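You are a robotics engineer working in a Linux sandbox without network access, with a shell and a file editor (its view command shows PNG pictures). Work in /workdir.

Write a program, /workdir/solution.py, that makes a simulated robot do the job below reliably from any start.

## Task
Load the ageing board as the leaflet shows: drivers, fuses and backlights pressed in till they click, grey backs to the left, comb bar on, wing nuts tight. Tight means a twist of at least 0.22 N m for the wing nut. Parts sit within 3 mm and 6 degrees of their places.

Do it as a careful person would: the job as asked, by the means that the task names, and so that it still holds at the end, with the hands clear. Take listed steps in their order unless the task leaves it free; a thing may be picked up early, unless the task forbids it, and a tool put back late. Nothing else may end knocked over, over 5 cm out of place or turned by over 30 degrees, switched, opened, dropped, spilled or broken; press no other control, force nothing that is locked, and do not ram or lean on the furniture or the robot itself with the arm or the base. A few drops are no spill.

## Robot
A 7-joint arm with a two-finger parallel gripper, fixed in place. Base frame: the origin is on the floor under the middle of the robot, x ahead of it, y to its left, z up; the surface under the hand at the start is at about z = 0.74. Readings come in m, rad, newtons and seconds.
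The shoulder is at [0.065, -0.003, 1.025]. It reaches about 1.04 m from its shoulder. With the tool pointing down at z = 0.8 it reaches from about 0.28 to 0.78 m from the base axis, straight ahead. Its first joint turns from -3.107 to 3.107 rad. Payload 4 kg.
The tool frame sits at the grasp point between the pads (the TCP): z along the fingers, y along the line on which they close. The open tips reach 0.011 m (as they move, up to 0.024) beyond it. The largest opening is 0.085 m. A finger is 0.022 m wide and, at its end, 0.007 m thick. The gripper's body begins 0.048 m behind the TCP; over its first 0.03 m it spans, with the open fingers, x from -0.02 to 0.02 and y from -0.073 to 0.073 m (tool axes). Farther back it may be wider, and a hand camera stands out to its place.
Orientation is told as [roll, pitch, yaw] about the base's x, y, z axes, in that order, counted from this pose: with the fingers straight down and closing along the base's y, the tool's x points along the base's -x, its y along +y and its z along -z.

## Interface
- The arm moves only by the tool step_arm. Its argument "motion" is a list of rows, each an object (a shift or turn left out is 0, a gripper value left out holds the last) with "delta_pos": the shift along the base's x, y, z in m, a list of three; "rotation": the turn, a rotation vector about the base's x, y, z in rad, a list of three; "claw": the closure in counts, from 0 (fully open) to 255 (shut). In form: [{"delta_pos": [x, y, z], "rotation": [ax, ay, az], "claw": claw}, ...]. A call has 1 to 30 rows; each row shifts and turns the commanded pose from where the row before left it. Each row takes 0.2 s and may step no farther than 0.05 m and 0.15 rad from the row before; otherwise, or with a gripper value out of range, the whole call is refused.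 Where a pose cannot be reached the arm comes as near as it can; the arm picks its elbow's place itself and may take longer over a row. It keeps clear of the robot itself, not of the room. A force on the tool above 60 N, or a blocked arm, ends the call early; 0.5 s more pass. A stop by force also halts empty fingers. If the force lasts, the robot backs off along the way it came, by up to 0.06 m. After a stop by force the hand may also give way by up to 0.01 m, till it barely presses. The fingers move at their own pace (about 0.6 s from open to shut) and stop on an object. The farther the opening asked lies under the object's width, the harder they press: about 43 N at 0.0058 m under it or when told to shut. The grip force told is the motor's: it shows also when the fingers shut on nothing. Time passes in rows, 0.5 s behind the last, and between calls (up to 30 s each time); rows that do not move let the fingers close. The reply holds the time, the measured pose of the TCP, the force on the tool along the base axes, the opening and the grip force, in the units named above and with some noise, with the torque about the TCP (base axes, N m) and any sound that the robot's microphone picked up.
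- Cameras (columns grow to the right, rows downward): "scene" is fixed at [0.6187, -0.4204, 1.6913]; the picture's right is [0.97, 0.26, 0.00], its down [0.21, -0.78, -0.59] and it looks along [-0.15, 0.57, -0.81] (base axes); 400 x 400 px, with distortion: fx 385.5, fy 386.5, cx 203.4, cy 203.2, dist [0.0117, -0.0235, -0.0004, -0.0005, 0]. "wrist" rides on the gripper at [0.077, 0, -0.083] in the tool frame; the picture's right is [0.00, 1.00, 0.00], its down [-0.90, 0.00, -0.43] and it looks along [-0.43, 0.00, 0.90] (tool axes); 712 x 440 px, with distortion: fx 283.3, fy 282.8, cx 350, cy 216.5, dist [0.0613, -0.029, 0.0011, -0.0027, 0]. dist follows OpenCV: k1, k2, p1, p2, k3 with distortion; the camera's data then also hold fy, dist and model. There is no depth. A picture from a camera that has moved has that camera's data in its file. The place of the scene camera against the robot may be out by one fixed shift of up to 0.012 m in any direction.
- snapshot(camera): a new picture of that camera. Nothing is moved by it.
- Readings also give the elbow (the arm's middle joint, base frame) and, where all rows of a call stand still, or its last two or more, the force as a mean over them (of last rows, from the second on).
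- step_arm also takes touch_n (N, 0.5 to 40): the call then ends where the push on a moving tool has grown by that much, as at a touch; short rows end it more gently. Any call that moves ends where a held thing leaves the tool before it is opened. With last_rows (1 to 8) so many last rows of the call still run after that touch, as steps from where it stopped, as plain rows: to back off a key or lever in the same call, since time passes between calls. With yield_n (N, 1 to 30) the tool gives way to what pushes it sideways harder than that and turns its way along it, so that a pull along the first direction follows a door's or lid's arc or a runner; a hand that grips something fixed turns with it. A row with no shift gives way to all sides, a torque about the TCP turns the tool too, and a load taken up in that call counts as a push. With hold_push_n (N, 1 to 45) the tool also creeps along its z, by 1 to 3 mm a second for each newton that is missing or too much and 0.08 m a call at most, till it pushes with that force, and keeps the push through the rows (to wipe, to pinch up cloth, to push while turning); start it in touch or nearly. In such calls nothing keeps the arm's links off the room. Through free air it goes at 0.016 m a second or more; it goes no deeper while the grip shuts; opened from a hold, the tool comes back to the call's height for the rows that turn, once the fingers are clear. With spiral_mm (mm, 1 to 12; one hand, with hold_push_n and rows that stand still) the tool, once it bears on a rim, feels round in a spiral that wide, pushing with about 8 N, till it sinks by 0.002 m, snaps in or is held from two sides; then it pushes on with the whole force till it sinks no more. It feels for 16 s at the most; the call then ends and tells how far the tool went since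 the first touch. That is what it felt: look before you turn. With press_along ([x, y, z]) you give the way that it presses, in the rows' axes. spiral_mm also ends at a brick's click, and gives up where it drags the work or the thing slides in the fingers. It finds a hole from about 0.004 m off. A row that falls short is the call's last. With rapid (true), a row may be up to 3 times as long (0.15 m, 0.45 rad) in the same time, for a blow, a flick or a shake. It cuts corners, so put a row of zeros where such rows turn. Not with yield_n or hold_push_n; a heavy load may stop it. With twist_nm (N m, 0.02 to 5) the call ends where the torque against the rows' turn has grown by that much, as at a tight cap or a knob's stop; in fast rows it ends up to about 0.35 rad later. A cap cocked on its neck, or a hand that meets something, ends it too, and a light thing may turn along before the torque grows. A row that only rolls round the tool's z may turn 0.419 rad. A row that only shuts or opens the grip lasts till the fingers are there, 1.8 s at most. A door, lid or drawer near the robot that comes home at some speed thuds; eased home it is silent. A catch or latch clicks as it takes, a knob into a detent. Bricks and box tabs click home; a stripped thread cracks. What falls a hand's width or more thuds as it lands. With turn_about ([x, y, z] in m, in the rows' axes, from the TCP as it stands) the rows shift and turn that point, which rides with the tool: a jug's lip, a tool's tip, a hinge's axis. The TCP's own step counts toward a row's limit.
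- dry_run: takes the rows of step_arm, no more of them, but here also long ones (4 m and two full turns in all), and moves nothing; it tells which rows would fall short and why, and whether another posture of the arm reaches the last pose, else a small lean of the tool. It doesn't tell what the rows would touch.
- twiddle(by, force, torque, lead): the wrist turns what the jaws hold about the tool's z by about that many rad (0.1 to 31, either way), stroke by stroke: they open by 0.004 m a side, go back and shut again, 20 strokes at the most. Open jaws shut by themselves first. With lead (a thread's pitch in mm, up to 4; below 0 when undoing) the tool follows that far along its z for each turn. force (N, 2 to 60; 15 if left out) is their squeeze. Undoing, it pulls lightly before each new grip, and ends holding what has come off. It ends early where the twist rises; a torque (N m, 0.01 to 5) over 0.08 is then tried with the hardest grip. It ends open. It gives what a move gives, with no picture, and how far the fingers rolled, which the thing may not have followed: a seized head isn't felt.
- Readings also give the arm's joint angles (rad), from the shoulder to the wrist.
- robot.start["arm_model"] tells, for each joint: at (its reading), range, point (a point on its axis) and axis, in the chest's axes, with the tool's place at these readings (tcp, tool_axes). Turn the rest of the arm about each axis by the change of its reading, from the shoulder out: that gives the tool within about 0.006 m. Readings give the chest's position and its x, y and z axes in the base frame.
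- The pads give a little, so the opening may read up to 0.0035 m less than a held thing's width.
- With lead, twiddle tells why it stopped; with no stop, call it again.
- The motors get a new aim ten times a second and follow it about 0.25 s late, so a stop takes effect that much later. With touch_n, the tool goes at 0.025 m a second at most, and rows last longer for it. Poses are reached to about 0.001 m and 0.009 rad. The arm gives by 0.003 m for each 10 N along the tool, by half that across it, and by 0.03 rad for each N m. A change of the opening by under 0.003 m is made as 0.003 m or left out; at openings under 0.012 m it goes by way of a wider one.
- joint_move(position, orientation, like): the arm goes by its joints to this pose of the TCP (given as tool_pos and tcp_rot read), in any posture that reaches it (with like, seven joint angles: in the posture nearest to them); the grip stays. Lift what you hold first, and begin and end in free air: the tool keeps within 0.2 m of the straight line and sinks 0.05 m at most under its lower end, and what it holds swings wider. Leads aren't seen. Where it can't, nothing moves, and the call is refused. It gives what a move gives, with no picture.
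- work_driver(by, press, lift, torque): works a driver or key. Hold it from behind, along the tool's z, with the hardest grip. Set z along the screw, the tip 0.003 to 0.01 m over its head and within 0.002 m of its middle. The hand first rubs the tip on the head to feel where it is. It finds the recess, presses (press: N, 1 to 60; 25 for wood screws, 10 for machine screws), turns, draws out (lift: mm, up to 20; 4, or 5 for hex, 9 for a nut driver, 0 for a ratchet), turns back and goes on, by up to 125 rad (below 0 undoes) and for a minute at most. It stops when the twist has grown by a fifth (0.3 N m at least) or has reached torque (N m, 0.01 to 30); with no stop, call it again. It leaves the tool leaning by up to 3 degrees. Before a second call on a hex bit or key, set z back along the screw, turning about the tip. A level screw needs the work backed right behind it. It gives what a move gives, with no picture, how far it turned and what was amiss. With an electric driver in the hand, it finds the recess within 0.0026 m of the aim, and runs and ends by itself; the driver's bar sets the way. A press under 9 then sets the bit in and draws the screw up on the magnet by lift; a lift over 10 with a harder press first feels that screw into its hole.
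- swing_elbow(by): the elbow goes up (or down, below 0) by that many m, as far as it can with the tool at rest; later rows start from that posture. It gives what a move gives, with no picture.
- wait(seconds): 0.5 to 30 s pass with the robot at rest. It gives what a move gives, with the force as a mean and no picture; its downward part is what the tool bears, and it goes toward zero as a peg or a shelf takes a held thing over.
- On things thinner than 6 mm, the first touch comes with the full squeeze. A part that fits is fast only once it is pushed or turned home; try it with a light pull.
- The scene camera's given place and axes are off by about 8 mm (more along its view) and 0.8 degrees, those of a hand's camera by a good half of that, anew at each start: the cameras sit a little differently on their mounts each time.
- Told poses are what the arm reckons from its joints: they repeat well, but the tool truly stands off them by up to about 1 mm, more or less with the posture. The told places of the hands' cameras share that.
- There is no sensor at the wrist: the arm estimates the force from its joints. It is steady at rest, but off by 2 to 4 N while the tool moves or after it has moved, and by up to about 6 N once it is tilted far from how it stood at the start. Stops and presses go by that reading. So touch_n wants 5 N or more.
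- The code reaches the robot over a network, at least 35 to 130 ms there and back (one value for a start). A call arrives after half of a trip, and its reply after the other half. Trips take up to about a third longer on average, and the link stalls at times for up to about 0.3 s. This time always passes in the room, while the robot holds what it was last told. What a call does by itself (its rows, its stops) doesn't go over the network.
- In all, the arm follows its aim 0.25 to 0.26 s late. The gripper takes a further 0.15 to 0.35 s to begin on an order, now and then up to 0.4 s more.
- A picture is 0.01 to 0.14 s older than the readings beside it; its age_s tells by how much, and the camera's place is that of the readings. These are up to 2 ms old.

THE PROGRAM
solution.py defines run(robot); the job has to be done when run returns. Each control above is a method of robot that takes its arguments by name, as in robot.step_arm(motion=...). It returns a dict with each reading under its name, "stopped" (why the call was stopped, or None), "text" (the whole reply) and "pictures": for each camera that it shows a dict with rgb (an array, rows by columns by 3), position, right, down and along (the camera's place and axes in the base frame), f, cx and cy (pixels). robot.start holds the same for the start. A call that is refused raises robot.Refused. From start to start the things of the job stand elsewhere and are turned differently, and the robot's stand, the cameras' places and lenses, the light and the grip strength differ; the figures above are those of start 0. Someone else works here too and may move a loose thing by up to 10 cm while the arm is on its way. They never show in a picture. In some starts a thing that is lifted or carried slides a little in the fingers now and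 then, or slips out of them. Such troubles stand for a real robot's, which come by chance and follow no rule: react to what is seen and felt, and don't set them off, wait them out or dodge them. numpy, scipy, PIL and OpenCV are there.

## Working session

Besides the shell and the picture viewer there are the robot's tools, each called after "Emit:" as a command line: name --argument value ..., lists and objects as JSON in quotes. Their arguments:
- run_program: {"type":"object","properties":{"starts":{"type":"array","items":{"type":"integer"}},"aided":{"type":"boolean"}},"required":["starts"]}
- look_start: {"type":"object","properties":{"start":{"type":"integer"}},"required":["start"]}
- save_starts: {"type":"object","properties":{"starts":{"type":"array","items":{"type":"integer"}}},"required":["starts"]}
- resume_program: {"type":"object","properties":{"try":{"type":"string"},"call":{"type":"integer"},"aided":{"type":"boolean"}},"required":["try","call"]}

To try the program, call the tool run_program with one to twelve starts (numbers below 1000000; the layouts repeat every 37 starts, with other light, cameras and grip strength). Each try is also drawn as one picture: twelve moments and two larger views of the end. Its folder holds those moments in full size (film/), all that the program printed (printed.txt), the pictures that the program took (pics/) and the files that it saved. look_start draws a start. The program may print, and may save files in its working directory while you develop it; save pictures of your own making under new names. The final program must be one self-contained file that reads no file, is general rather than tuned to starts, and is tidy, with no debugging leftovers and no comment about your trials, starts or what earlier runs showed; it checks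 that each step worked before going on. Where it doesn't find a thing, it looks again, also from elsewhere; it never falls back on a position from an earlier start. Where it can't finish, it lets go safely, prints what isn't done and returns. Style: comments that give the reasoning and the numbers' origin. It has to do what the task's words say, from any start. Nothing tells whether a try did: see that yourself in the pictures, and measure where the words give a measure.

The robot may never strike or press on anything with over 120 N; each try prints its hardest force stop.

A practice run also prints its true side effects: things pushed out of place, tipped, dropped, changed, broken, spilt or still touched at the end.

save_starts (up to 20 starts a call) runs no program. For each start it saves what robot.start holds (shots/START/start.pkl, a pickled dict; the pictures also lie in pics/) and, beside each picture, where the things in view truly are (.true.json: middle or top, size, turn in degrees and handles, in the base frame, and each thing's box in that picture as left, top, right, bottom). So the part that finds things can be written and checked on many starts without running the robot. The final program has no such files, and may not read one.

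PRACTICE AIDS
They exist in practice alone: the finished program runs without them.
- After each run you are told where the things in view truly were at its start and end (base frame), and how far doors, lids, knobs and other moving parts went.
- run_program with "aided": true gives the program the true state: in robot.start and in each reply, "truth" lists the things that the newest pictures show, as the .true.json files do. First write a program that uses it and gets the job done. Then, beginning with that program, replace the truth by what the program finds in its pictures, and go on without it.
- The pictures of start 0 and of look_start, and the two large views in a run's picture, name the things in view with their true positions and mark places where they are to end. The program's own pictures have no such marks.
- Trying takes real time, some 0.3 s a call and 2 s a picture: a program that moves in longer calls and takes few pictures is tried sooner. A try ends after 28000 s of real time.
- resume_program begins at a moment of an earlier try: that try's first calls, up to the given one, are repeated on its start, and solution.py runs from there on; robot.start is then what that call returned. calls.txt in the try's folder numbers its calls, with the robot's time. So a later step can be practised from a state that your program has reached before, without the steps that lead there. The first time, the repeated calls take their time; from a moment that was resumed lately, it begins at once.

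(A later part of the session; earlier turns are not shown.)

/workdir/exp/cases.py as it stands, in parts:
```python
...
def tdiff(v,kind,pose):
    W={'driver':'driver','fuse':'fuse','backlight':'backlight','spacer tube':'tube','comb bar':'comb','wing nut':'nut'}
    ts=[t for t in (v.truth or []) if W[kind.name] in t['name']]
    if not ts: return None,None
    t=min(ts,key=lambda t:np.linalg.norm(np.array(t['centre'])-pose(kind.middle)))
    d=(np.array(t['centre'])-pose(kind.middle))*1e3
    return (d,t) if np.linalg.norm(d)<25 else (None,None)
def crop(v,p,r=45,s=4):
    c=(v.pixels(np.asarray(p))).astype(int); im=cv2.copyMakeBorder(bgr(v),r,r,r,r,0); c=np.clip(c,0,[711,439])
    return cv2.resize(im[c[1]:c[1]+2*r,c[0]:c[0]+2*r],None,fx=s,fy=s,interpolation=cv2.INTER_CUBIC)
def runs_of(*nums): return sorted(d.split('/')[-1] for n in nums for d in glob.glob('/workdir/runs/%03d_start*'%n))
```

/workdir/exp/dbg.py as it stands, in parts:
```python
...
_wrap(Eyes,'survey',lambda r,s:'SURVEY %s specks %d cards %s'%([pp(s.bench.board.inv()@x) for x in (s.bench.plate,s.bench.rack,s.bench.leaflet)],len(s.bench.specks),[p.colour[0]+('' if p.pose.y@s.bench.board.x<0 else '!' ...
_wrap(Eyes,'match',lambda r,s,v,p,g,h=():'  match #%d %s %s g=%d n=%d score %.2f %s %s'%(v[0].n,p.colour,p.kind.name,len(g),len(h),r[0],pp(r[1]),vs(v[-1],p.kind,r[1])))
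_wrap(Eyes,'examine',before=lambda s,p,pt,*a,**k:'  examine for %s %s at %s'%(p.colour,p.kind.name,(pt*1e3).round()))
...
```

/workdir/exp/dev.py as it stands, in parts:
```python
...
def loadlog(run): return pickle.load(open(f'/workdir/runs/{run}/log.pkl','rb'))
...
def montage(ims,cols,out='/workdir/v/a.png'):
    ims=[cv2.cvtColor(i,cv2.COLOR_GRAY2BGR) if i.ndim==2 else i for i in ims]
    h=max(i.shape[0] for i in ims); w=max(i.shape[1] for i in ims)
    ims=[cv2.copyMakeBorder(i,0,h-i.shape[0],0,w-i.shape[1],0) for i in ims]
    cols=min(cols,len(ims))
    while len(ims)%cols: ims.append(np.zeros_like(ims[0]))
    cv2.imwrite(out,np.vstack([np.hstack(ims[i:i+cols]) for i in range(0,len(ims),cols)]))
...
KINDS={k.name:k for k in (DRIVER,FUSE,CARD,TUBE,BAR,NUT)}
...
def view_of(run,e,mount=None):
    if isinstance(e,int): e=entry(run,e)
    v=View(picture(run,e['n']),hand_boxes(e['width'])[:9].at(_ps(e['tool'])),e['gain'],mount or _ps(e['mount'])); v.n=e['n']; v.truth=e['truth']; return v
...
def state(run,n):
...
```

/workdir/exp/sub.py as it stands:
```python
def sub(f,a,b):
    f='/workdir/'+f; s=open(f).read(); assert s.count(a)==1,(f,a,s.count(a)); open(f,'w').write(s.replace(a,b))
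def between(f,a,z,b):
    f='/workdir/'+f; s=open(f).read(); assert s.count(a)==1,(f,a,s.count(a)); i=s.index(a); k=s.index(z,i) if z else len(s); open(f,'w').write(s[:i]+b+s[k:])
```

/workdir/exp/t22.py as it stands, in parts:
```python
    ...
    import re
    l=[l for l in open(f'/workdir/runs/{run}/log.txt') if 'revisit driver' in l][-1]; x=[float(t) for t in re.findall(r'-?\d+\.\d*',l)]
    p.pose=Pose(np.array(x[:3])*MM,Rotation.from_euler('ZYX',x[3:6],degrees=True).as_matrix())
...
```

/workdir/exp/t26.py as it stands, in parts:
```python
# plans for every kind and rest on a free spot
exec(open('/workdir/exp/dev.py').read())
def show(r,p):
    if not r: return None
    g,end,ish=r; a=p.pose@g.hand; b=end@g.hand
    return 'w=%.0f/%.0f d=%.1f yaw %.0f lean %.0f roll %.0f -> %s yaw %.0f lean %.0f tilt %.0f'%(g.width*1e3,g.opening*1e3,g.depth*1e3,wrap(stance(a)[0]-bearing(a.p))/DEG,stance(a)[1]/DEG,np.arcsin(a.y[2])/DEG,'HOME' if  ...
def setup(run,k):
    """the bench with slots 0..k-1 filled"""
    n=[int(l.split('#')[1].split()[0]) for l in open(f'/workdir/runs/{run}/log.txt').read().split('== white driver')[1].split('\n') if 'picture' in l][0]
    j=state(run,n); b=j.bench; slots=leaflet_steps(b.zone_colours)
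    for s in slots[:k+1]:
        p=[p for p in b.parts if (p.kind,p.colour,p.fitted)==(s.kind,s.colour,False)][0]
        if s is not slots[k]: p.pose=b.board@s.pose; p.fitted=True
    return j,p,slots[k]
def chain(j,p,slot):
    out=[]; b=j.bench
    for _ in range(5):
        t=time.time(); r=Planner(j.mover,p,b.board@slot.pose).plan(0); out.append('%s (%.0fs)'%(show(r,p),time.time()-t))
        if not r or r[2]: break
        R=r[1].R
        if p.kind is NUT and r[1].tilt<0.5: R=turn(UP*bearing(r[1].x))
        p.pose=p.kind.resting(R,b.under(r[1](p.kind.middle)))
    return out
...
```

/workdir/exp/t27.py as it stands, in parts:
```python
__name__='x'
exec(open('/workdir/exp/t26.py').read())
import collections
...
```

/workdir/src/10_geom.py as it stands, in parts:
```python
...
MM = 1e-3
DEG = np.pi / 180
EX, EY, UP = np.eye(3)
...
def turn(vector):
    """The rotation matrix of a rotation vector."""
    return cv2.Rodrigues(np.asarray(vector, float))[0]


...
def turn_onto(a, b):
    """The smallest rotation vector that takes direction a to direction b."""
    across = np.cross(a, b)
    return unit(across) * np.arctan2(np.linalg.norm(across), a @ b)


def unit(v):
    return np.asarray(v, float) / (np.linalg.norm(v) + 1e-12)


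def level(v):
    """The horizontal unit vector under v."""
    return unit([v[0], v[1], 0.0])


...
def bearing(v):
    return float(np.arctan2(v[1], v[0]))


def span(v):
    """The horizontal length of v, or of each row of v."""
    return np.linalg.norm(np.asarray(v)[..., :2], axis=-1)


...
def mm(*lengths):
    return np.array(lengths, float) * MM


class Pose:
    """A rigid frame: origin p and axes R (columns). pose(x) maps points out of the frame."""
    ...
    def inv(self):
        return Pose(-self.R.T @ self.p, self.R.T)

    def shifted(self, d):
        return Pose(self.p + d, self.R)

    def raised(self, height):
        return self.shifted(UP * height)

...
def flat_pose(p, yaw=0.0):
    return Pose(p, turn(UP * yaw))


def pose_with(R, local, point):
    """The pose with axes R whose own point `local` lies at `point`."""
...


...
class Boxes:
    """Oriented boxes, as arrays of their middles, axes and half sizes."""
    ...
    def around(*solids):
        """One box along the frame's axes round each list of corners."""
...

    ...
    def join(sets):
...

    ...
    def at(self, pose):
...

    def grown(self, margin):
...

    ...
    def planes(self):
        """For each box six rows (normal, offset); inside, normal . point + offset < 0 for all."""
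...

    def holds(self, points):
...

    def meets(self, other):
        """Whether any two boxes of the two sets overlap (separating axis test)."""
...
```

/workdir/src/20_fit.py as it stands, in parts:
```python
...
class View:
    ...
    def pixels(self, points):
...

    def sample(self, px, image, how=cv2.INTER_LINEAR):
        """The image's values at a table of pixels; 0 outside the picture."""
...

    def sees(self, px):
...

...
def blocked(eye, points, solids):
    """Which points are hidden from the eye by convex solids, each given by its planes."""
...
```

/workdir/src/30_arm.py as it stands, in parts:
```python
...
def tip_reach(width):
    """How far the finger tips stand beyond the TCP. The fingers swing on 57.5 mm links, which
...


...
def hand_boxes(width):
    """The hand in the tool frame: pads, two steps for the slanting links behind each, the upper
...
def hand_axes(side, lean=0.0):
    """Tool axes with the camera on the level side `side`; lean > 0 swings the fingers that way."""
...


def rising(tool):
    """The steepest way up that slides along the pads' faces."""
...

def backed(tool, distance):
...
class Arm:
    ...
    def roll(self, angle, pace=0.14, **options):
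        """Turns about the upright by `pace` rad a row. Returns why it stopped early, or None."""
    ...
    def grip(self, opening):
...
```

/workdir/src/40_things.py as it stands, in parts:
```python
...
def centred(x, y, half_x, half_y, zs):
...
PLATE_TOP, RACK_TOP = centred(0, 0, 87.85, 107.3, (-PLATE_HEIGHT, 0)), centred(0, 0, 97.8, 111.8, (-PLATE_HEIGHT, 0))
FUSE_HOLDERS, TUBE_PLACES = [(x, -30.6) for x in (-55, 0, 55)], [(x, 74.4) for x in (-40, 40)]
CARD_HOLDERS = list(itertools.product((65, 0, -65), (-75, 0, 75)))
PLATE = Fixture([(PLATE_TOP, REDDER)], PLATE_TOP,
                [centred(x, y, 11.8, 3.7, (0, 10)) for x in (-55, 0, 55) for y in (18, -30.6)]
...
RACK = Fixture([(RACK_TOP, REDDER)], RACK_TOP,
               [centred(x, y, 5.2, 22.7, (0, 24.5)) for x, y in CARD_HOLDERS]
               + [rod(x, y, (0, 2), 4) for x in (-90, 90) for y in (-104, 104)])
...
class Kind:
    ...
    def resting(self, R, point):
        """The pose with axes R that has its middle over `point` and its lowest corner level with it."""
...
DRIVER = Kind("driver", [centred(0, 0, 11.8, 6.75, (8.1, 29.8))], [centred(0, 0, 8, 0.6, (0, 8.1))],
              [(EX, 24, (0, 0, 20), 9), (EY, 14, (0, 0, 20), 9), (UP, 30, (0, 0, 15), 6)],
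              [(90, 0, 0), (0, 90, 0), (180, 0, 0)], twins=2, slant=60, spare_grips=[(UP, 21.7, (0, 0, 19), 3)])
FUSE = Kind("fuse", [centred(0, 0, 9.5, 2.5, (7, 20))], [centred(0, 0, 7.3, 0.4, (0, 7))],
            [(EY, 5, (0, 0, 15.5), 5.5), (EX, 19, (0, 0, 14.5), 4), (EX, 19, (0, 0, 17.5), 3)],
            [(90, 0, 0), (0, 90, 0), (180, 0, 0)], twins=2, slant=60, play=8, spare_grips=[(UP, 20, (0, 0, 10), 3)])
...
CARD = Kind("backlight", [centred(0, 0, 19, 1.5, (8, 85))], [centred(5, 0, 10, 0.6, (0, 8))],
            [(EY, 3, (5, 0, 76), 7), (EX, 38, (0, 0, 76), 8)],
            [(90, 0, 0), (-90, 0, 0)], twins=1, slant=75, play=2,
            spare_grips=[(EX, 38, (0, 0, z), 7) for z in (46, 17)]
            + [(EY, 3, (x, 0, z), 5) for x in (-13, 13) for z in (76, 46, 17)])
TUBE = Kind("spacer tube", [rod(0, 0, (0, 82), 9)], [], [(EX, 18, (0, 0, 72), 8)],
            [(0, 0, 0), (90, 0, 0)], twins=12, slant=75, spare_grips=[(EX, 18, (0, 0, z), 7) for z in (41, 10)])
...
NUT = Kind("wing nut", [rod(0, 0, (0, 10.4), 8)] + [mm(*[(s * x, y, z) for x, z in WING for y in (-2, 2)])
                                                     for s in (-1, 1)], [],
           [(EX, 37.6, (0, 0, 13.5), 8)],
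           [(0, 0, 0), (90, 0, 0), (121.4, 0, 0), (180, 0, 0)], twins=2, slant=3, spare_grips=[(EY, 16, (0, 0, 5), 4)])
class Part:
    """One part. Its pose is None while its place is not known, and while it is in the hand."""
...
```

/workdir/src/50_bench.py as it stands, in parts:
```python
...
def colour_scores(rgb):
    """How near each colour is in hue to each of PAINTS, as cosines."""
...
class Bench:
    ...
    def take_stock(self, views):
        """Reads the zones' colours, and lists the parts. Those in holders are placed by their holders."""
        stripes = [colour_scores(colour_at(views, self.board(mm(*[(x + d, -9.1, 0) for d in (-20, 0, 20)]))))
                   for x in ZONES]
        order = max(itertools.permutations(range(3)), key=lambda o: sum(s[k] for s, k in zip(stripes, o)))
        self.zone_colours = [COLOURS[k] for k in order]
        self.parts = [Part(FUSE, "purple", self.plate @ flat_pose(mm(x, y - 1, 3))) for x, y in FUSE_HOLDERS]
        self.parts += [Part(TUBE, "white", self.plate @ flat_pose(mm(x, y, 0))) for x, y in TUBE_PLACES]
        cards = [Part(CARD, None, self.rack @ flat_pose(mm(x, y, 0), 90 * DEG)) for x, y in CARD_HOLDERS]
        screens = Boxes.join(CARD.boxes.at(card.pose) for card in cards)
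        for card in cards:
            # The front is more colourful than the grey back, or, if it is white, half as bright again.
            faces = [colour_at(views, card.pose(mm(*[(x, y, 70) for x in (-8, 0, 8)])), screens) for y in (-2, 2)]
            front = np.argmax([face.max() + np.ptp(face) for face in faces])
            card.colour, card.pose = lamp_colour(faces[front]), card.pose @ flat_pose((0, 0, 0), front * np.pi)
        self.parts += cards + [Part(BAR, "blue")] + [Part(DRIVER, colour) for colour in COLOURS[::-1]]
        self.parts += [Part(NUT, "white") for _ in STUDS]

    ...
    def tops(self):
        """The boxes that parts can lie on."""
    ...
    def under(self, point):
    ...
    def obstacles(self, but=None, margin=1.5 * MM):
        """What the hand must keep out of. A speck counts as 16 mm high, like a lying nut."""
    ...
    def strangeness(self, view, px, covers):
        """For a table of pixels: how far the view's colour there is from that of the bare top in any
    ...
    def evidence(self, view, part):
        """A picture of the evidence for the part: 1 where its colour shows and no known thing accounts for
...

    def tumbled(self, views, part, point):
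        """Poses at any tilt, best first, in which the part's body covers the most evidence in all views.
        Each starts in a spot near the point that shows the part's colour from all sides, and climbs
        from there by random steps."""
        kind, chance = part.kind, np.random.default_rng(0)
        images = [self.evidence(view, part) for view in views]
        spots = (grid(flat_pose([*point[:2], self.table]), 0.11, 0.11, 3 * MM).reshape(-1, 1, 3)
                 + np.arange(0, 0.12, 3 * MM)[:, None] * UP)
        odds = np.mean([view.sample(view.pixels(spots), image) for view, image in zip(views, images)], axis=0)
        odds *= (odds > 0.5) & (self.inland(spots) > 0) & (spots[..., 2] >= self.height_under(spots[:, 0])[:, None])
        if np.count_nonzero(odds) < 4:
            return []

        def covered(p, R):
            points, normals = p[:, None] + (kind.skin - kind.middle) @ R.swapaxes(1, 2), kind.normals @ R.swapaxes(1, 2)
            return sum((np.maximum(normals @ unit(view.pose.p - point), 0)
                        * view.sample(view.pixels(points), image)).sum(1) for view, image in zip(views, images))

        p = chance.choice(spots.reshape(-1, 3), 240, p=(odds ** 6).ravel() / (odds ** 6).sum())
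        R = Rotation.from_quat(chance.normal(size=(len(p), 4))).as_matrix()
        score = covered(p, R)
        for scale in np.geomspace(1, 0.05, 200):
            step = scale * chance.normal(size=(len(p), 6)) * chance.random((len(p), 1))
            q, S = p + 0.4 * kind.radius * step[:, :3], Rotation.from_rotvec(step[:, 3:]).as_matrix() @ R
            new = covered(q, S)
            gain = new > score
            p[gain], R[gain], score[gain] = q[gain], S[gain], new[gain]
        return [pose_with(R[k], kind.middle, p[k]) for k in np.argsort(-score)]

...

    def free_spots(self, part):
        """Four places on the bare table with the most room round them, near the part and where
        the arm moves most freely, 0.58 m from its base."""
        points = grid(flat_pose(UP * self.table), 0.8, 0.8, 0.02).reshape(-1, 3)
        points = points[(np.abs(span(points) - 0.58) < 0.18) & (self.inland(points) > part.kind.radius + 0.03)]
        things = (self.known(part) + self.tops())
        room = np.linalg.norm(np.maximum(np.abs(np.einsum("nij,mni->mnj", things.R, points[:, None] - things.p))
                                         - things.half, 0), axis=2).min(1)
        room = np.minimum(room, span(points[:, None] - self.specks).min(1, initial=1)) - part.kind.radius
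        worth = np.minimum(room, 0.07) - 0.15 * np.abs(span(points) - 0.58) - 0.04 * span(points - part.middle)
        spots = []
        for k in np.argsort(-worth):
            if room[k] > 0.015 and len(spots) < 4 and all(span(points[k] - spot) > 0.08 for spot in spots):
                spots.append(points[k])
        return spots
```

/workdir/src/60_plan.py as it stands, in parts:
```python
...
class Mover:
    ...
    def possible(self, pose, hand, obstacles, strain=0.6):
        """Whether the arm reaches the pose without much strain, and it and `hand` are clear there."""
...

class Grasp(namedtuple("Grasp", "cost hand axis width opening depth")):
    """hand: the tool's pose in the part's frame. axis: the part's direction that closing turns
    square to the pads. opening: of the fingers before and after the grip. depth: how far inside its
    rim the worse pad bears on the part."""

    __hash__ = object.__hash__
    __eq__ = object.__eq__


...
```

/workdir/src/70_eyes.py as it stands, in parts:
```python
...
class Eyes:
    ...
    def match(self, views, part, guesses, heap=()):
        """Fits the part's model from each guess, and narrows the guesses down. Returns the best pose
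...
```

```bash
cd /workdir && cat > /tmp/e.py <<'E'
exec(open('/workdir/exp/sub.py').read())
P='src/60_plan.py'
between(P,'class Grasp(namedtuple',None,'''# hand: the tool's pose in the part's frame. axis: the part's direction that closing turns square to
# the pads. opening: of the fingers before and after the grip. depth: how far inside its rim the
# worse pad bears on the part.
Grasp = namedtuple("Grasp", "cost hand axis width opening depth")
LEANS = np.arange(-40, 66, 5) * DEG     # with more the camera (below 0) or the wrist would touch the table


def closing_lines(kind, pose, axis):
    """The lines to close along for a grip, each with the part's direction that ends up on it, and
    how far the part is askew then. A slight tilt is ignored. A part with thin edges that has
    rolled over onto one of them is also taken with level fingers, and friction holds it askew."""
    for own in np.unique(np.round([s * twin.R @ axis for twin in kind.twins for s in (1, -1)], 6) + 0.0, axis=0):
        y = pose.R @ own
        if abs(y[2]) < np.sin(50 * DEG):
            yield y if abs(y[2]) > 0.08 else level(y), own, 0
        if axis is EX and kind in (NUT, CARD) and 0.08 < abs(y[2]) < 0.5:
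            yield level(y), level(y) @ pose.R, y[2]


def pad_depth(kind, faces, hand, width):
    """How far inside its rim the worse pad bears on its face of the part; 0 if anything else of the
    hand touches the part."""
    seen, boxes = hand.inv(), hand_boxes(width)
    depth = min(np.minimum(11 * MM - np.abs(x), tip_reach(width) - z).max(initial=0)
                for x, _, z in (seen(face).T for face in faces))
    part = kind.boxes.at(seen)
    return 0 if boxes[:8].grown(-0.7 * MM * EY).meets(part) or boxes[8:].meets(part.grown(2 * MM)) else depth


def grasps_of(kind, pose, floor, makeshift=False):
    """The grasps of a part that lies in this pose on a top at the height `floor`. Makeshift
    grasps take it by an end or by its upper edge; they do for getting it out of a tight spot."""
    shifts = list(itertools.product((0, -6, 6, -12, 12), (0, 3, 6, 9))) if makeshift else [(0, 0)]
    for rank, (axis, thickness, point, bite) in enumerate(kind.grips + kind.spare_grips * makeshift):
        centre = pose(point)
        bite = min(bite, centre[2] - floor - 0.6 * MM)
        for y, square, skew in closing_lines(kind, pose, axis):
            width = np.ptp(kind.corners @ square) if skew else thickness
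            faces = [kind.shell[np.abs((kind.shell - point) @ square - side * width) < 0.7 * MM] for side in (0.5, -0.5)]
            for lean, share in itertools.product(LEANS[::1 + makeshift], (1,) if makeshift else (1, 0.7, 0.45)):
                R = hand_axes(np.cross(y, -UP), lean)
                R = turn(turn_onto(R[:, 1], y)) @ R
                # A leaning pad (22 mm wide) holds with its lower corner, which goes `bite` deep.
                sin = abs(np.sin(lean))
                x = max(0, 11 * MM - share * bite * sin) * min(1, 2 * sin)
                reach = (share * bite - (11 * MM - x) * sin) / np.cos(lean)
                tool = pose_with(R, [-np.sign(lean) * x, 0, tip_reach(width) - reach], centre)
                for aside, up in shifts:
                    hand = pose.inv() @ tool.shifted((aside * level(np.cross(y, UP)) + up * rising(tool)) * MM)
                    depth = pad_depth(kind, faces, hand, width)
                    if depth > 1.5 * MM:
                        cost = (0.8 * min(rank, 2) + 4 * skew ** 2 + 1 - share + (3.5 * MM / depth) ** 2
                                + 0.08 * abs(aside) + 0.1 * up)
                        for extra, gap in ((0, 10 * MM), (0.4, 5.5 * MM))[makeshift:]:
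                            yield Grasp(cost + extra, hand, square, width, max(width + gap, 14 * MM), depth)


@functools.cache
def resting_grasps(kind, way):
    return list(grasps_of(kind, kind.resting(kind.lies[way], np.zeros(3)), 0))


class Planner:
    """Finds how to take a part and where to put it, so that it gets to its slot in the end.

    The fingers close along a level line, and the hand leans about that line. A part that lies
    on its side is taken with a lean one way and stood up with a lean the other way. If that
    cannot be done in one go, the part is first put on a free spot or in an empty holder.
    """

    REGRASP = 1.5       # the cost of one more grasp; a hand that leans by 70 degrees costs as much

    def __init__(self, mover, part, home):
        self.mover, self.bench, self.part, self.kind, self.home = mover, mover.bench, part, part.kind, home
        self.obstacles = self.bench.obstacles(but=part)

    def works(self, grasp, pose):
        """Whether the hand can be in this grasp of the part at this pose, and can rise from there."""
        tool, hand = pose @ grasp.hand, hand_boxes(grasp.opening) + hand_boxes(grasp.width)
        return (self.mover.possible(tool, hand, self.obstacles)
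                and not hand.at(backed(tool, 0.015)).meets(self.obstacles)
                and self.mover.possible(backed(tool, 0.035).raised(0.065), hand, self.obstacles, 1.5))

    def efforts(self, grasps, poses):
        """For each pose of the part and each grasp a quick figure that is least with the fingers down
        and the arm at ease; infinite if it is out of the question."""
        axes, points = np.array([g.hand.R for g in grasps]), np.array([g.hand.p for g in grasps])
        corners = np.array([g.hand(hand_boxes(g.opening)[[0, 4, 9, 10]].corners().reshape(-1, 3)) for g in grasps])
        efforts = np.full((len(poses), len(grasps)), np.inf)
        for row, pose in zip(efforts, poses):
            x, y, z = (pose.R[2] @ axes).T
            lean = np.arctan2(x, -z)
            k = np.flatnonzero((np.abs(y) < 0.77) & (np.abs(lean - LEANS.mean()) < 58 * DEG))
            k = k[(corners[k] @ pose.R[2]).min(1) + pose.p[2] > self.bench.table]
            if len(k):
                strain = self.mover.arm.kinematics.strain(pose(points[k]), pose.R @ axes[k])
                row[k] = np.where(strain < 0.6, lean[k] ** 2 + 8 * y[k] ** 2 + 2 * strain, np.inf)
        return efforts

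    def stages(self):
        """Where the part can be put in between: the pose it then rests in, the number of that way
        of lying, and the poses to let it go in, each with a cost."""
        kind = self.kind
        for spot, (way, rest) in itertools.product(self.bench.free_spots(self.part), enumerate(kind.rests)):
            upright = rest[2, 2] > 0.99
            # A nut tips over only at 44 degrees, so it falls onto its foot from 28; on its side it may roll.
            tilts = {0: 0} if kind is not NUT else {0: 0, 15: 0.2, 28: 0.6} if upright else {0: 1.5}
            for yaw in range(0, 360 // len(kind.twins) if upright else 360, 30):
                R = turn(UP * (bearing(spot) + yaw * DEG)) @ rest
                yield kind.resting(R, spot), way, [(kind.resting(R @ turn(EX * tilt * DEG), spot), cost)
                                                   for tilt, cost in {**tilts, **{-t: c for t, c in tilts.items()}}.items()]
        for pose in self.bench.empty_holders(self.part):
            yield pose, len(kind.lies) - 1, [(pose, 0.5)]

    def search(self, own, stages):
        """The cheapest way home by the stages: its cost, its first grasp and the pose that this leads to.
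        The costs are the quick figures; only the grasps of the way that looks best are tested in full."""
        kind, home = self.kind, len(stages) + 1
        sets = [own] + [resting_grasps(kind, way) for way in range(len(kind.lies) * bool(stages))]
        grasps, owner = sum(sets, []), np.repeat(np.arange(len(sets)), [len(s) for s in sets])
        starts = [self.part.pose] + [rest for rest, _, _ in stages]
        take = self.efforts(grasps, starts) + [g.cost for g in grasps]
        take[owner != np.array([[0]] + [[way + 1] for _, way, _ in stages])] = np.inf
        # Each end is a pose to take the part to, the number of the start that follows, and a cost.
        ends = [(self.home @ twin, home, 0) for twin in kind.twins]
        ends += [(pose @ twin, k + 1, cost + self.REGRASP) for k, (_, _, releases) in enumerate(stages)
                 for pose, cost in releases for twin in kind.twins]
        # As a last resort a part that is propped up goes to a free spot as it is, and lies down there.
        ends += [(kind.resting(turn(UP * yaw * DEG) @ starts[0].R, spot).raised(4 * MM), home, 15)
                 for spot in (self.bench.free_spots(self.part) if stages else ()) for yaw in range(0, 360, 60)]
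        poses, following, costs = zip(*ends)
        leave = self.efforts(grasps, poses) + np.array(costs)[:, None]
        leave[:len(kind.twins), [-g.hand.z[2] < np.cos(kind.slant) for g in grasps]] = np.inf
        works = functools.cache(lambda g, pose: self.works(grasps[g], pose))
        while True:
            value = np.append(np.full(home, np.inf), 0)
            for _ in range(4 if stages else 1):
                onward = leave + value[list(following), None]
                value[:home] = (take + onward.min(0)).min(1)
            if value[0] == np.inf:
                return np.inf, None, None
            start, steps = 0, []
            while start != home and len(steps) < 4:
                best = (take[start] + onward.min(0)).argmin()
                end = onward[:, best].argmin()
                # Each grasp between these two poses that is found wanting is struck out.
                for g in np.argsort(take[start] + leave[end]):
                    if np.isinf(take[start, g] + leave[end, g]):
                        break
                    if not works(g, starts[start]):
                        take[start, g] = np.inf
                    elif not works(g, poses[end]):
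                        leave[end, g] = np.inf
                    else:
                        break
                steps.append(np.isfinite(take[start, best] + leave[end, best]) and (grasps[best], poses[end]))
                start = following[end]
            if all(steps):
                return value[0], *steps[0]

    def plan(self, chance):
        """The next grasp and the pose to take the part to, or None. `chance` (0 or more) shuffles
        the grasps' order by that much, so that a grasp that has failed is not tried for ever."""
        pose, own, step = self.part.pose, [], None
        for makeshift, stages, good in ((False, [], 3), (None, list(self.stages()), 12), (True, list(self.stages()), np.inf)):
            if makeshift is not None:
                own += [g._replace(cost=g.cost + chance * np.random.random())
                        for g in grasps_of(self.kind, pose, self.bench.under(self.part.middle)[2], makeshift)
                        if self.works(g, pose)]
            if own:
                cost, *step = self.search(own, stages)
                if cost < good:
                    return step
        return None
''')
B='src/50_bench.py'
sub(B,'''    def free_spots(self, part):''','''    def empty_holders(self, part):
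        """The poses in which the part could stand in a holder."""
        poses = {FUSE: [self.plate @ pose for pose in FUSE_SEATS],
                 CARD: [self.rack @ pose @ Pose(R=turn(UP * yaw)) for pose in CARD_SEATS for yaw in (0, np.pi)]}
        others = Boxes.join(p.kind.boxes.at(p.pose) for p in self.parts if p.pose and p is not part)
        return [pose for pose in poses.get(part.kind, ()) if not part.kind.boxes.at(pose).meets(others)]

    def free_spots(self, part):''')
sub(B,'[Part(FUSE, "purple", self.plate @ flat_pose(mm(x, y - 1, 3))) for x, y in FUSE_HOLDERS]','[Part(FUSE, "purple", self.plate @ pose) for pose in FUSE_SEATS]')
sub(B,'[Part(TUBE, "white", self.plate @ flat_pose(mm(x, y, 0))) for x, y in TUBE_PLACES]','[Part(TUBE, "white", self.plate @ pose) for pose in TUBE_SEATS]')
sub(B,'[Part(CARD, None, self.rack @ flat_pose(mm(x, y, 0), 90 * DEG)) for x, y in CARD_HOLDERS]','[Part(CARD, None, self.rack @ pose) for pose in CARD_SEATS]')
T='src/40_things.py'
between(T,'FUSE_HOLDERS, TUBE_PLACES','PLATE = Fixture','''FUSE_SEATS = [flat_pose(mm(x, -31.6, 3)) for x in (-55, 0, 55)]
TUBE_SEATS = [flat_pose(mm(x, 74.4, 0)) for x in (-40, 40)]
CARD_SEATS = [flat_pose(mm(x, y, 0), 90 * DEG) for x in (65, 0, -65) for y in (-75, 0, 75)]
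''')
sub(T,'[centred(x, y, 5.2, 22.7, (0, 24.5)) for x, y in CARD_HOLDERS]','[seat(centred(0, 0, 22.7, 5.2, (0, 24.5))) for seat in CARD_SEATS]')
sub('exp/t26.py','''    g,end,ish=r; a=''','''    g,end=r; ish=np.linalg.norm(end.p-HOME[0].p)<1e-6; a=''')
sub('exp/t26.py','''    out=[]; b=j.bench
''','''    out=[]; b=j.bench; HOME[0]=b.board@slot.pose
''')
sub('exp/t26.py','def show(r,p):','HOME=[0]\ndef show(r,p):')
sub('exp/t26.py','if not r or r[2]: break',"if not r or 'HOME' in out[-1]: break")
sub('exp/t26.py','p.pose=p.kind.resting(R,b.under(r[1](p.kind.middle)))','p.pose=r[1] if p.kind is FUSE and r[1].tilt<0.1 else p.kind.resting(R,b.under(r[1](p.kind.middle)))')
E
python /tmp/e.py; timeout 550 python exp/t26.py 023_start8 0
```

```text
driver 0 w=24/34 d=10.7 yaw 49 lean -5 roll -0 -> stage yaw 90 lean -5 tilt 90 (1s) | w=24/34 d=9.0 yaw -92 lean 60 roll 0 -> HOME yaw 8 lean -30 tilt 0 (0s)
driver 1 w=14/24 d=11.0 yaw 7 lean -5 roll 0 -> stage yaw 90 lean -5 tilt 90 (1s) | w=14/24 d=11.0 yaw -92 lean 50 roll -0 -> HOME yaw -80 lean -40 tilt 0 (0s)
driver 2 w=14/24 d=11.0 yaw -77 lean 65 roll 0 -> stage yaw 89 lean -25 tilt 90 (1s) | w=14/24 d=11.0 yaw 91 lean 50 roll -0 -> HOME yaw -80 lean -40 tilt 0 (0s)
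fuse 0 w=19/29 d=4.4 yaw 8 lean -0 roll 0 -> stage yaw -60 lean -0 tilt 90 (1s) | w=19/29 d=3.2 yaw -62 lean 65 roll -0 -> HOME yaw 12 lean -25 tilt 0 (1s)
fuse 1 w=5/15 d=11.0 yaw 25 lean 0 roll 0 -> stage yaw 17 lean 0 tilt 90 (2s) | w=5/15 d=11.0 yaw 17 lean 0 roll 0 -> stage yaw 19 lean 0 tilt 90 (2s) | w=5/15 d=11.0 yaw 19 lean 0 roll 0 -> stage yaw 19 lean 0 tilt 90 (2s) | w=5/15 d=11.0 yaw 19 lean 0 roll 0 -> stage yaw 19 lean 0 tilt 90 (2s) | w=5/15 d=11.0 yaw 19 lean 0 roll 0 -> stage yaw 19 lean 0 tilt 90 (2s)
fuse 2 w=5/15 d=11.0 yaw 60 lean 0 roll 0 -> stage yaw 7 lean 0 tilt 180 (4s) | w=5/15 d=11.0 yaw 7 lean 0 roll 0 -> stage yaw 5 lean 0 tilt 180 (3s) | w=5/15 d=11.0 yaw 5 lean 0 roll 0 -> stage yaw 5 lean 0 tilt 180 (3s) | w=5/15 d=11.0 yaw 5 lean 0 roll 0 -> stage yaw 5 lean 0 tilt 180 (3s) | w=5/15 d=11.0 yaw 5 lean 0 roll 0 -> stage yaw 5 lean 0 tilt 180 (4s)
backlight 0 w=38/48 d=2.4 yaw 36 lean 0 roll -0 -> stage yaw 118 lean -0 tilt 90 (1s) | w=38/48 d=1.7 yaw -64 lean 65 roll -0 -> stage yaw 71 lean -25 tilt 0 (0s) | w=3/14 d=10.9 yaw -17 lean -0 roll -0 -> HOME yaw 9 lean -0 tilt 0 (0s)
backlight 1 w=38/44 d=1.6 yaw 83 lean 50 roll 0 -> stage yaw -105 lean -40 tilt 0 (1s) | w=3/14 d=10.9 yaw -17 lean -0 roll -0 -> HOME yaw 9 lean -0 tilt 0 (0s)
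spacer tube 0 w=18/28 d=10.2 yaw 15 lean -0 roll 0 -> stage yaw 87 lean -0 tilt 90 (1s) | w=18/28 d=6.9 yaw -94 lean 45 roll -0 -> HOME yaw 85 lean -45 tilt 0 (0s)
wing nut 0 w=38/48 d=10.7 yaw 76 lean 0 roll 0 -> HOME yaw -4 lean -0 tilt 0 (0s)
wing nut 1 w=38/48 d=6.5 yaw -146 lean -40 roll -0 -> stage yaw 30 lean 22 tilt 28 (1s) | w=38/48 d=10.7 yaw 30 lean 0 roll 0 -> HOME yaw -4 lean -0 tilt 0 (0s)
wing nut 2 w=38/48 d=5.3 yaw 101 lean 15 roll -0 -> stage yaw 89 lean -16 tilt 90 (1s) | w=38/48 d=6.5 yaw -89 lean -40 roll 0 -> stage yaw 61 lean 22 tilt 28 (1s) | w=38/48 d=10.7 yaw 60 lean 0 roll 0 -> HOME yaw -4 lean -0 tilt 0 (0s)
wing nut 3 w=38/43 d=4.2 yaw 48 lean -10 roll -0 -> stage yaw 91 lean 49 tilt 121 (2s) | w=38/48 d=4.3 yaw -92 lean 55 roll 0 -> stage yaw 119 lean -38 tilt 28 (1s) | w=38/48 d=10.7 yaw -60 lean 0 roll 0 -> HOME yaw -4 lean -0 tilt 0 (0s)
wing nut 4 w=37/42 d=3.5 yaw -69 lean -0 roll 0 -> stage yaw -79 lean 69 tilt 28 (1s) | w=38/48 d=10.7 yaw -60 lean 0 roll 0 -> HOME yaw -4 lean -0 tilt 0 (0s)
```

```bash
cd /workdir && cat > /tmp/e.py <<'E'
exec(open('/workdir/exp/sub.py').read())
P='src/60_plan.py'
between(P,'def grasps_of(','class Planner:','''def grasps_of(kind, pose, floor, grips, shifts):
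    """The grasps of a part that lies in this pose on a top at the height `floor`: each grip at
    each lean, and shifted aside and upwards by each pair of `shifts` (mm)."""
    for rank, (axis, thickness, point, bite) in enumerate(grips):
        centre = pose(point)
        bite = min(bite, centre[2] - floor - 0.6 * MM)
        for y, square, skew in closing_lines(kind, pose, axis):
            width = np.ptp(kind.corners @ square) if skew else thickness
            faces = [kind.shell[np.abs((kind.shell - point) @ square - side * width) < 0.7 * MM] for side in (0.5, -0.5)]
            for lean in LEANS:
                R = hand_axes(np.cross(y, -UP), lean)
                R = turn(turn_onto(R[:, 1], y)) @ R
                # A leaning pad (22 mm wide) holds with its lower corner, which goes `bite` deep.
                sin = abs(np.sin(lean))
                x = max(0, 11 * MM - bite * sin) * min(1, 2 * sin)
                reach = (bite - (11 * MM - x) * sin) / np.cos(lean)
                tool = pose_with(R, [-np.sign(lean) * x, 0, tip_reach(width) - reach], centre)
                ways = np.array([level(np.cross(y, UP)), rising(tool)]) * MM
                for aside, up in shifts:
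                    hand = pose.inv() @ tool.shifted([aside, up] @ ways)
                    depth = pad_depth(kind, faces, hand, width)
                    if depth:
                        cost = 0.8 * min(rank, 2) + 4 * skew ** 2 + (3.5 * MM / depth) ** 2 + 0.08 * (abs(aside) + up)
                        yield Grasp(cost, hand, square, width, max(width + 5.5 * MM, 14 * MM), depth)


@functools.cache
def resting_grasps(kind, way):
    return list(grasps_of(kind, kind.resting(kind.lies[way], np.zeros(3)), 0, kind.grips, SHIFTS[:15]))


''')
between(P,'def pad_depth(','def grasps_of(','''def pad_depth(kind, faces, hand, width):
    """How far inside its rim the worse pad bears on its face of the part. It is 0 if that is
    under 1.5 mm, where a pad rides over the edge, or if more of the hand touches the part."""
    seen, boxes = hand.inv(), hand_boxes(width)
    depth = min(np.minimum(11 * MM - np.abs(x), tip_reach(width) - z).max(initial=0)
                for x, _, z in (seen(face).T for face in faces))
    part = kind.boxes.at(seen)
    bad = depth < 1.5 * MM or boxes[:8].grown(-0.7 * MM * EY).meets(part) or boxes[8:].meets(part.grown(2 * MM))
    return 0 if bad else depth


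''')
sub(P,'''would touch the table

''','''would touch the table
SHIFTS = [(aside, up) for aside in (0, -4, 4, -8, 8, -12, 12) for up in (0, 2.5, 5)] + [(0, 8), (-6, 8), (6, 8)]

''')
between(P,'    def plan(self, chance):',None,'''    def plan(self, chance):
        """The next grasp and the pose to take the part to, or None. The search widens till it finds
        a cheap way. `chance` (0 or more) shuffles the grasps' order by that much, so that a grasp
        that has failed is not tried for ever."""
        kind, pose, floor = self.kind, self.part.pose, self.bench.under(self.part.middle)[2]
        for grips, shifts, staged, cheap in ((kind.grips, SHIFTS[:2], False, 2.5), (kind.grips, SHIFTS, True, 9),
                                             (kind.grips + kind.spare_grips, SHIFTS, True, np.inf)):
            own = [grasp._replace(cost=grasp.cost + chance * np.random.random())
                   for grasp in grasps_of(kind, pose, floor, grips, shifts) if self.works(grasp, pose)]
            cost, grasp, end = self.search(own, list(self.stages()) if staged else []) if own else (np.inf,) * 3
            if cost < cheap:
                wide = grasp._replace(opening=max(grasp.opening, grasp.width + 10 * MM))
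                return wide if self.works(wide, pose) and self.works(wide, end) else grasp, end
        return None
''')
sub('src/40_things.py',''', (EX, 19, (0, 0, 17.5), 3)]''',']')
E
python /tmp/e.py; timeout 550 python exp/t26.py 023_start8 0
```

```text
driver 0 w=24/34 d=10.7 yaw 49 lean -5 roll -0 -> stage yaw 90 lean -5 tilt 90 (3s) | w=24/34 d=9.0 yaw -92 lean 60 roll 0 -> HOME yaw 8 lean -30 tilt 0 (0s)
driver 1 w=14/24 d=11.0 yaw 7 lean -5 roll 0 -> stage yaw 90 lean -5 tilt 90 (1s) | w=14/24 d=11.0 yaw -92 lean 50 roll -0 -> HOME yaw -80 lean -40 tilt 0 (2s)
driver 2 w=14/24 d=11.0 yaw -77 lean 65 roll 0 -> stage yaw 89 lean -25 tilt 90 (3s) | w=14/24 d=11.0 yaw 91 lean 50 roll -0 -> HOME yaw -80 lean -40 tilt 0 (2s)
fuse 0 w=19/29 d=4.4 yaw 8 lean -0 roll 0 -> stage yaw -60 lean -0 tilt 90 (2s) | w=19/29 d=3.2 yaw -62 lean 65 roll -0 -> HOME yaw 12 lean -25 tilt 0 (1s)
fuse 1 w=5/15 d=11.0 yaw 25 lean 0 roll 0 -> stage yaw -60 lean 0 tilt 90 (1s) | w=5/15 d=6.7 yaw -62 lean 65 roll 0 -> HOME yaw -76 lean -25 tilt 0 (2s)
fuse 2 w=5/15 d=11.0 yaw 60 lean 0 roll 0 -> stage yaw -60 lean -0 tilt 180 (5s) | w=5/15 d=8.7 yaw -61 lean 55 roll 0 -> stage yaw 89 lean -35 tilt 90 (2s) | w=5/15 d=4.4 yaw 93 lean 60 roll -0 -> HOME yaw -76 lean -30 tilt 0 (2s)
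backlight 0 w=38/48 d=2.4 yaw 36 lean 0 roll -0 -> stage yaw 118 lean -0 tilt 90 (1s) | w=38/48 d=1.7 yaw -64 lean 65 roll -0 -> stage yaw 71 lean -25 tilt 0 (1s) | w=3/14 d=10.9 yaw -17 lean -0 roll -0 -> HOME yaw 9 lean -0 tilt 0 (0s)
backlight 1 w=38/48 d=1.6 yaw 84 lean 45 roll -0 -> stage yaw -105 lean -45 tilt 0 (1s) | w=3/14 d=10.9 yaw -17 lean -0 roll -0 -> HOME yaw 9 lean -0 tilt 0 (0s)
spacer tube 0 w=18/28 d=10.2 yaw 15 lean -0 roll 0 -> stage yaw 87 lean -0 tilt 90 (2s) | w=18/28 d=6.9 yaw -94 lean 45 roll -0 -> HOME yaw 85 lean -45 tilt 0 (0s)
wing nut 0 w=38/48 d=10.7 yaw 76 lean 0 roll 0 -> HOME yaw -4 lean -0 tilt 0 (0s)
wing nut 1 w=38/48 d=6.5 yaw -146 lean -40 roll -0 -> stage yaw 30 lean 22 tilt 28 (2s) | w=38/48 d=10.7 yaw 30 lean 0 roll 0 -> HOME yaw -4 lean -0 tilt 0 (0s)
wing nut 2 w=38/48 d=5.3 yaw 101 lean 15 roll -0 -> stage yaw 89 lean -16 tilt 90 (1s) | w=38/48 d=6.5 yaw -89 lean -40 roll 0 -> stage yaw 61 lean 22 tilt 28 (1s) | w=38/48 d=10.7 yaw 60 lean 0 roll 0 -> HOME yaw -4 lean -0 tilt 0 (0s)
wing nut 3 w=38/48 d=4.7 yaw 48 lean 0 roll 0 -> stage yaw 91 lean 59 tilt 121 (3s) | w=38/48 d=4.3 yaw -92 lean 55 roll 0 -> stage yaw 119 lean -38 tilt 28 (1s) | w=38/48 d=10.7 yaw -60 lean 0 roll 0 -> HOME yaw -4 lean -0 tilt 0 (0s)
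wing nut 4 w=37/47 d=3.5 yaw -69 lean -0 roll 0 -> stage yaw -79 lean 69 tilt 28 (1s) | w=38/48 d=10.7 yaw -60 lean 0 roll 0 -> HOME yaw -4 lean -0 tilt 0 (0s)
```

```bash
cd /workdir && cat > /tmp/e.py <<'E'
exec(open('/workdir/exp/sub.py').read())
B='src/50_bench.py'
sub(B,'''    def tumbled(self, views, part, point):
''','''    def support(self, views, images, part, pose):
        """The mean evidence on the part's body in this pose, over what the views would show of it.
        It is -1 for a pose that is sunk into a top or hangs in the air."""
        kind, known, corners = part.kind, self.known(but=part), pose(part.kind.corners)
        clearance = (corners[:, 2] - self.table).min()
        if (clearance < -2.5 * MM or self.tops().grown(-2.5 * MM).holds(corners).any()
                or clearance > 3 * MM and not kind.boxes.at(pose).grown(3 * MM).meets(known + self.tops())):
            return -1.0
        known, points, total, count = known[span(known.p - pose.p) < 0.25], pose(kind.skin), 0.0, 1.0
        for view, image in zip(views, images):
            px = view.pixels(points)
            weights = np.maximum(kind.normals @ pose.R.T @ unit(view.pose.p - pose.p), 0) * view.sees(px)
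            weights *= ~blocked(view.pose.p, points, (view.hand + known).planes())
            total, count = total + weights @ view.sample(px[None], image)[0], count + weights.sum()
        return total / count

    def tumbled(self, views, images, part, point):
''')
sub(B,'''        images = [self.evidence(view, part) for view in views]
''','')
E
python /tmp/e.py; cat > exp/t28.py <<'E'
exec(open('/workdir/exp/dev.py').read())
out=[]
for run in runs_of(23):
    ns=[e['n'] for e in loadlog(run)]; seen=set()
    for l in open(f'/workdir/runs/{run}/log.txt'):
        m=re.match(r'  match #(\d+) (\w+) (.*?) g=(\d+) n=(\d+) score (\S+) (.*)',l)
        if not m or float(m[6])<0.5: continue
        n=int(m[1]); kind=KINDS[m[3]]; x=[float(t) for t in re.findall(r'-?\d+\.\d*',m[7])[:6]]
        key=(m[2],m[3],tuple(np.round(np.array(x[:3])/4)))
        if key in seen: continue
        seen.add(key)
        pose=Pose(np.array(x[:3])*MM,Rotation.from_euler('ZYX',x[3:6],degrees=True).as_matrix())
        j=state(run,n); b=j.bench; k=ns.index(n); views=[view_of(run,q) for q in ns[k:k+3]]
        ps=[p for p in b.parts if p.kind is kind and p.colour==m[2] and p.pose is None]
        if not ps: continue
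        ims=[b.evidence(v,ps[0]) for v in views]; s=b.support(views,ims,ps[0],pose)
        d,t=tdiff(views[-1],kind,pose)
        out.append((kind.name,s,'%s #%d %s %s sc %s sup %.2f d %s z %.0f tilt %.0f'%(run[4:],n,m[2],kind.name,m[6],s,None if d is None else np.linalg.norm(d).round(1),x[2],pose.tilt/DEG),d is not None and np.linalg.norm(d)<2.5))
import collections
for name in KINDS:
    o=sorted([r for r in out if r[0]==name],key=lambda r:r[1]); good=[r for r in o if r[3]]
    print(name,'true:',len(good),np.round([r[1] for r in good[:8]],2))
    for r in good[:2]: print('   T',r[2])
    for r in [r for r in o if not r[3]][:(8 if name=='wing nut' else 30)]: print('    ',r[2])
E
python exp/t28.py
```

```text
driver true: 62 [0.26 0.42 0.59 0.61 0.64 0.64 0.65 0.67]
   T start22 #201 orange driver sc 0.91 sup 0.26 d 0.8 z 747 tilt 89
   T start2 #54 green driver sc 0.82 sup 0.42 d 2.2 z 747 tilt 92
     start2 #48 orange driver sc 0.88 sup 0.88 d 2.6 z 747 tilt 90
fuse true: 10 [0.27 0.27 0.27 0.28 0.49 0.52 0.73 0.75]
   T start7 #339 purple fuse sc 0.69 sup 0.27 d 0.4 z 741 tilt 87
   T start7 #347 purple fuse sc 0.70 sup 0.27 d 0.6 z 742 tilt 90
     start3 #1309 purple fuse sc 0.87 sup -1.00 d None z 729 tilt 68
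     start3 #1319 purple fuse sc 0.92 sup -1.00 d None z 732 tilt 72
     start5 #321 purple fuse sc 0.82 sup -1.00 d None z 737 tilt 20
     start3 #1074 purple fuse sc 0.53 sup -0.51 d None z 765 tilt 8
     start5 #359 purple fuse sc 0.60 sup -0.47 d None z 763 tilt 1
     start7 #512 purple fuse sc 0.66 sup -0.44 d None z 762 tilt 1
     start3 #1245 purple fuse sc 0.64 sup -0.41 d None z 760 tilt 5
     start7 #290 purple fuse sc 0.53 sup -0.41 d None z 760 tilt 4
     start3 #1456 purple fuse sc 0.67 sup -0.35 d None z 762 tilt 3
     start3 #1425 purple fuse sc 0.64 sup 0.08 d None z 752 tilt 9
     start7 #878 purple fuse sc 0.66 sup 0.08 d None z 752 tilt 9
     start5 #321 purple fuse sc 0.70 sup 0.22 d None z 763 tilt 161
     start7 #347 purple fuse sc 0.50 sup 0.25 d 7.2 z 743 tilt 92
     start7 #363 purple fuse sc 0.52 sup 0.26 d 7.2 z 743 tilt 93
     start3 #1425 purple fuse sc 0.94 sup 0.34 d None z 746 tilt 12
     start3 #1195 purple fuse sc 0.86 sup 0.39 d None z 746 tilt 2
     start5 #359 purple fuse sc 0.86 sup 0.43 d None z 741 tilt 85
     start7 #878 purple fuse sc 0.89 sup 0.45 d None z 746 tilt 13
     start5 #404 purple fuse sc 0.74 sup 0.51 d None z 742 tilt 87
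     start7 #422 purple fuse sc 0.88 sup 0.60 d None z 746 tilt 12
     start3 #1456 purple fuse sc 0.70 sup 0.61 d None z 772 tilt 115
     start7 #435 purple fuse sc 0.91 sup 0.64 d None z 746 tilt 11
     start3 #1212 purple fuse sc 0.94 sup 0.66 d None z 746 tilt 13
     start5 #422 purple fuse sc 0.86 sup 0.66 d None z 740 tilt 84
     start3 #1284 purple fuse sc 0.85 sup 0.72 d None z 744 tilt 84
     start7 #551 purple fuse sc 0.83 sup 0.73 d None z 745 tilt 86
     start5 #377 purple fuse sc 0.78 sup 0.76 d None z 741 tilt 85
     start7 #989 purple fuse sc 0.90 sup 0.80 d None z 746 tilt 7
     start7 #908 purple fuse sc 0.94 sup 0.82 d None z 746 tilt 5
     start7 #569 purple fuse sc 0.88 sup 0.82 d None z 741 tilt 85
backlight true: 21 [-1.    0.8   0.81  0.89  0.92  0.92  0.92  0.92]
   T start7 #1146 white backlight sc 1.00 sup -1.00 d 2.1 z 741 tilt 92
   T start7 #1108 white backlight sc 0.56 sup 0.80 d 0.6 z 743 tilt 2
     start2 #335 white backlight sc 0.51 sup -1.00 d None z 738 tilt 135
     start2 #341 white backlight sc 0.69 sup -1.00 d None z 757 tilt 16
     start2 #357 white backlight sc 0.60 sup -1.00 d None z 765 tilt 86
     start2 #364 white backlight sc 0.58 sup -1.00 d None z 817 tilt 74
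spacer tube true: 0 []
comb bar true: 8 [0.91 0.93 0.93 0.94 0.94 0.94 0.95 0.96]
   T start6 #42 blue comb bar sc 0.96 sup 0.91 d 1.0 z 739 tilt 1
   T start7 #37 blue comb bar sc 0.90 sup 0.93 d 0.4 z 740 tilt 1
     start0 #38 blue comb bar sc 0.86 sup 0.80 d 17.4 z 740 tilt 1
wing nut true: 5 [-0.04  0.09  0.45  0.61  0.69]
   T start22 #597 white wing nut sc 0.81 sup -0.04 d 0.4 z 740 tilt 0
   T start8 #665 white wing nut sc 0.75 sup 0.09 d 0.7 z 740 tilt 0
     start0 #635 white wing nut sc 0.56 sup -0.06 d None z 740 tilt 10
     start2 #82 white wing nut sc 0.80 sup -0.02 d None z 744 tilt 1
     start0 #635 white wing nut sc 0.85 sup 0.01 d None z 740 tilt 0
     start3 #82 white wing nut sc 0.79 sup 0.03 d None z 743 tilt 0
     start2 #1017 white wing nut sc 0.74 sup 0.07 d None z 740 tilt 0
     start8 #559 white wing nut sc 0.82 sup 0.10 d None z 740 tilt 0
     start5 #701 white wing nut sc 0.79 sup 0.13 d None z 740 tilt 0
     start6 #569 white wing nut sc 0.84 sup 0.52 d None z 748 tilt 89
```

```bash
cd /workdir && cat > /tmp/t.py <<'E'
exec(open('/workdir/exp/dev.py').read())
ims=[]
for run,n,kind in (('023_start22',597,NUT),('023_start7',339,FUSE),('023_start22',201,DRIVER),('023_start6',569,NUT)):
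    l=[l for l in open(f'/workdir/runs/{run}/log.txt') if l.startswith('  match #%d'%n) and kind.name in l][-1]
    x=[float(t) for t in re.findall(r'-?\d+\.\d*',l.split('score')[1])[1:7]]
    pose=Pose(np.array(x[:3])*MM,Rotation.from_euler('ZYX',x[3:6],degrees=True).as_matrix())
    ns=[e['n'] for e in loadlog(run)]; j=state(run,n); b=j.bench; k=ns.index(n); p=[p for p in b.parts if p.kind is kind and p.pose is None and p.colour in l][0]
    for q in ns[k:k+3]:
        v=view_of(run,q); e=b.evidence(v,p); ims.append(crop(v,pose(kind.middle),30,3))
        v.rgb=np.dstack([(e+1)*127]*3); ims.append(crop(v,pose(kind.middle),30,3))
montage(ims,6)
E
python /tmp/t.py
```

```text
(no output)
```

View /workdir/v/a.png

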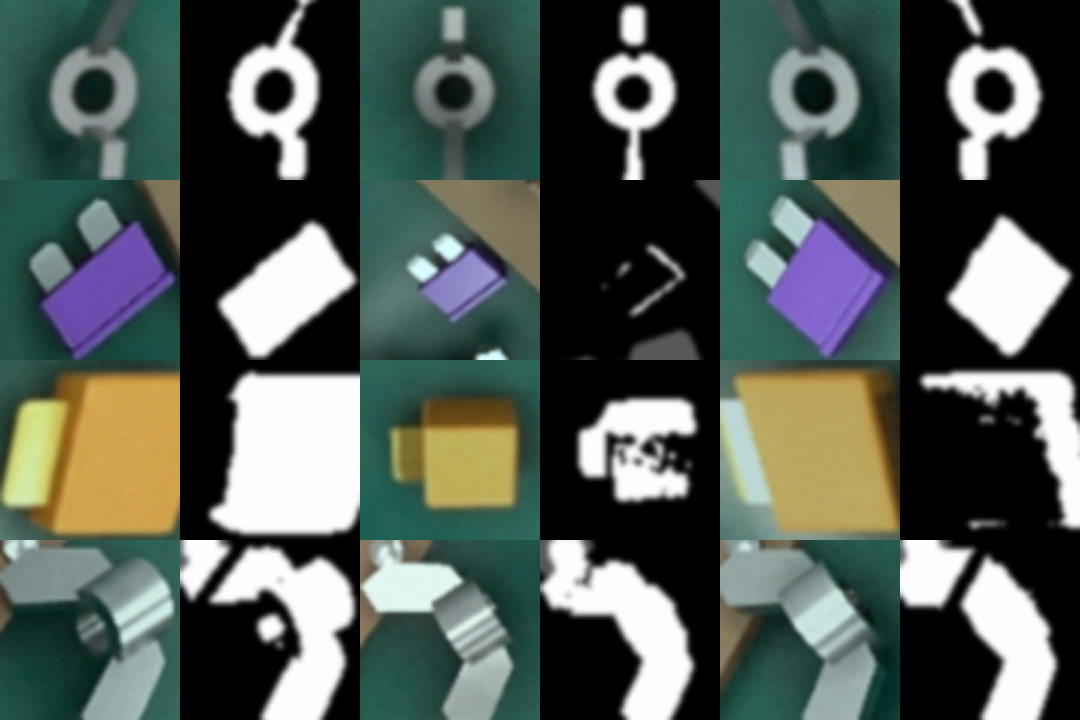

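```bash
cd /workdir && cat > /tmp/t.py <<'E'
exec(open('/workdir/exp/dev.py').read())
for run,n,kind in (('023_start22',201,DRIVER),('023_start7',339,FUSE)):
    l=[l for l in open(f'/workdir/runs/{run}/log.txt') if l.startswith('  match #%d'%n) and kind.name in l][-1]
    x=[float(t) for t in re.findall(r'-?\d+\.\d*',l.split('score')[1])[1:7]]
    pose=Pose(np.array(x[:3])*MM,Rotation.from_euler('ZYX',x[3:6],degrees=True).as_matrix())
    ns=[e['n'] for e in loadlog(run)]; j=state(run,n); b=j.bench; k=ns.index(n)
    for q in ns[k:k+3]:
        v=view_of(run,q); px=v.pixels(pose(kind.middle))[None,None]
        off,rgb,_=b.strangeness(v,px,Boxes.around()); print(off,rgb,colour_scores(rgb))
E
python /tmp/t.py
```

```text
[[156.482]] [[[209.8   166.095  77.518]]] [[[0.94  0.903 0.981 0.78  0.653]]]
[[137.476]] [[[190.771 173.15   88.997]]] [[[0.959 0.933 0.963 0.804 0.7  ]]]
[[131.669]] [[[187.788 165.359  93.949]]] [[[0.966 0.931 0.96  0.821 0.716]]]
[[94.477]] [[[109.51   76.673 176.037]]] [[[0.946 0.8   0.706 0.998 0.957]]]
[[111.064]] [[[140.315 134.079 197.647]]] [[[0.984 0.885 0.774 0.977 0.941]]]
[[117.122]] [[[131.642  98.99  205.89 ]]] [[[0.956 0.819 0.722 0.996 0.955]]]
```

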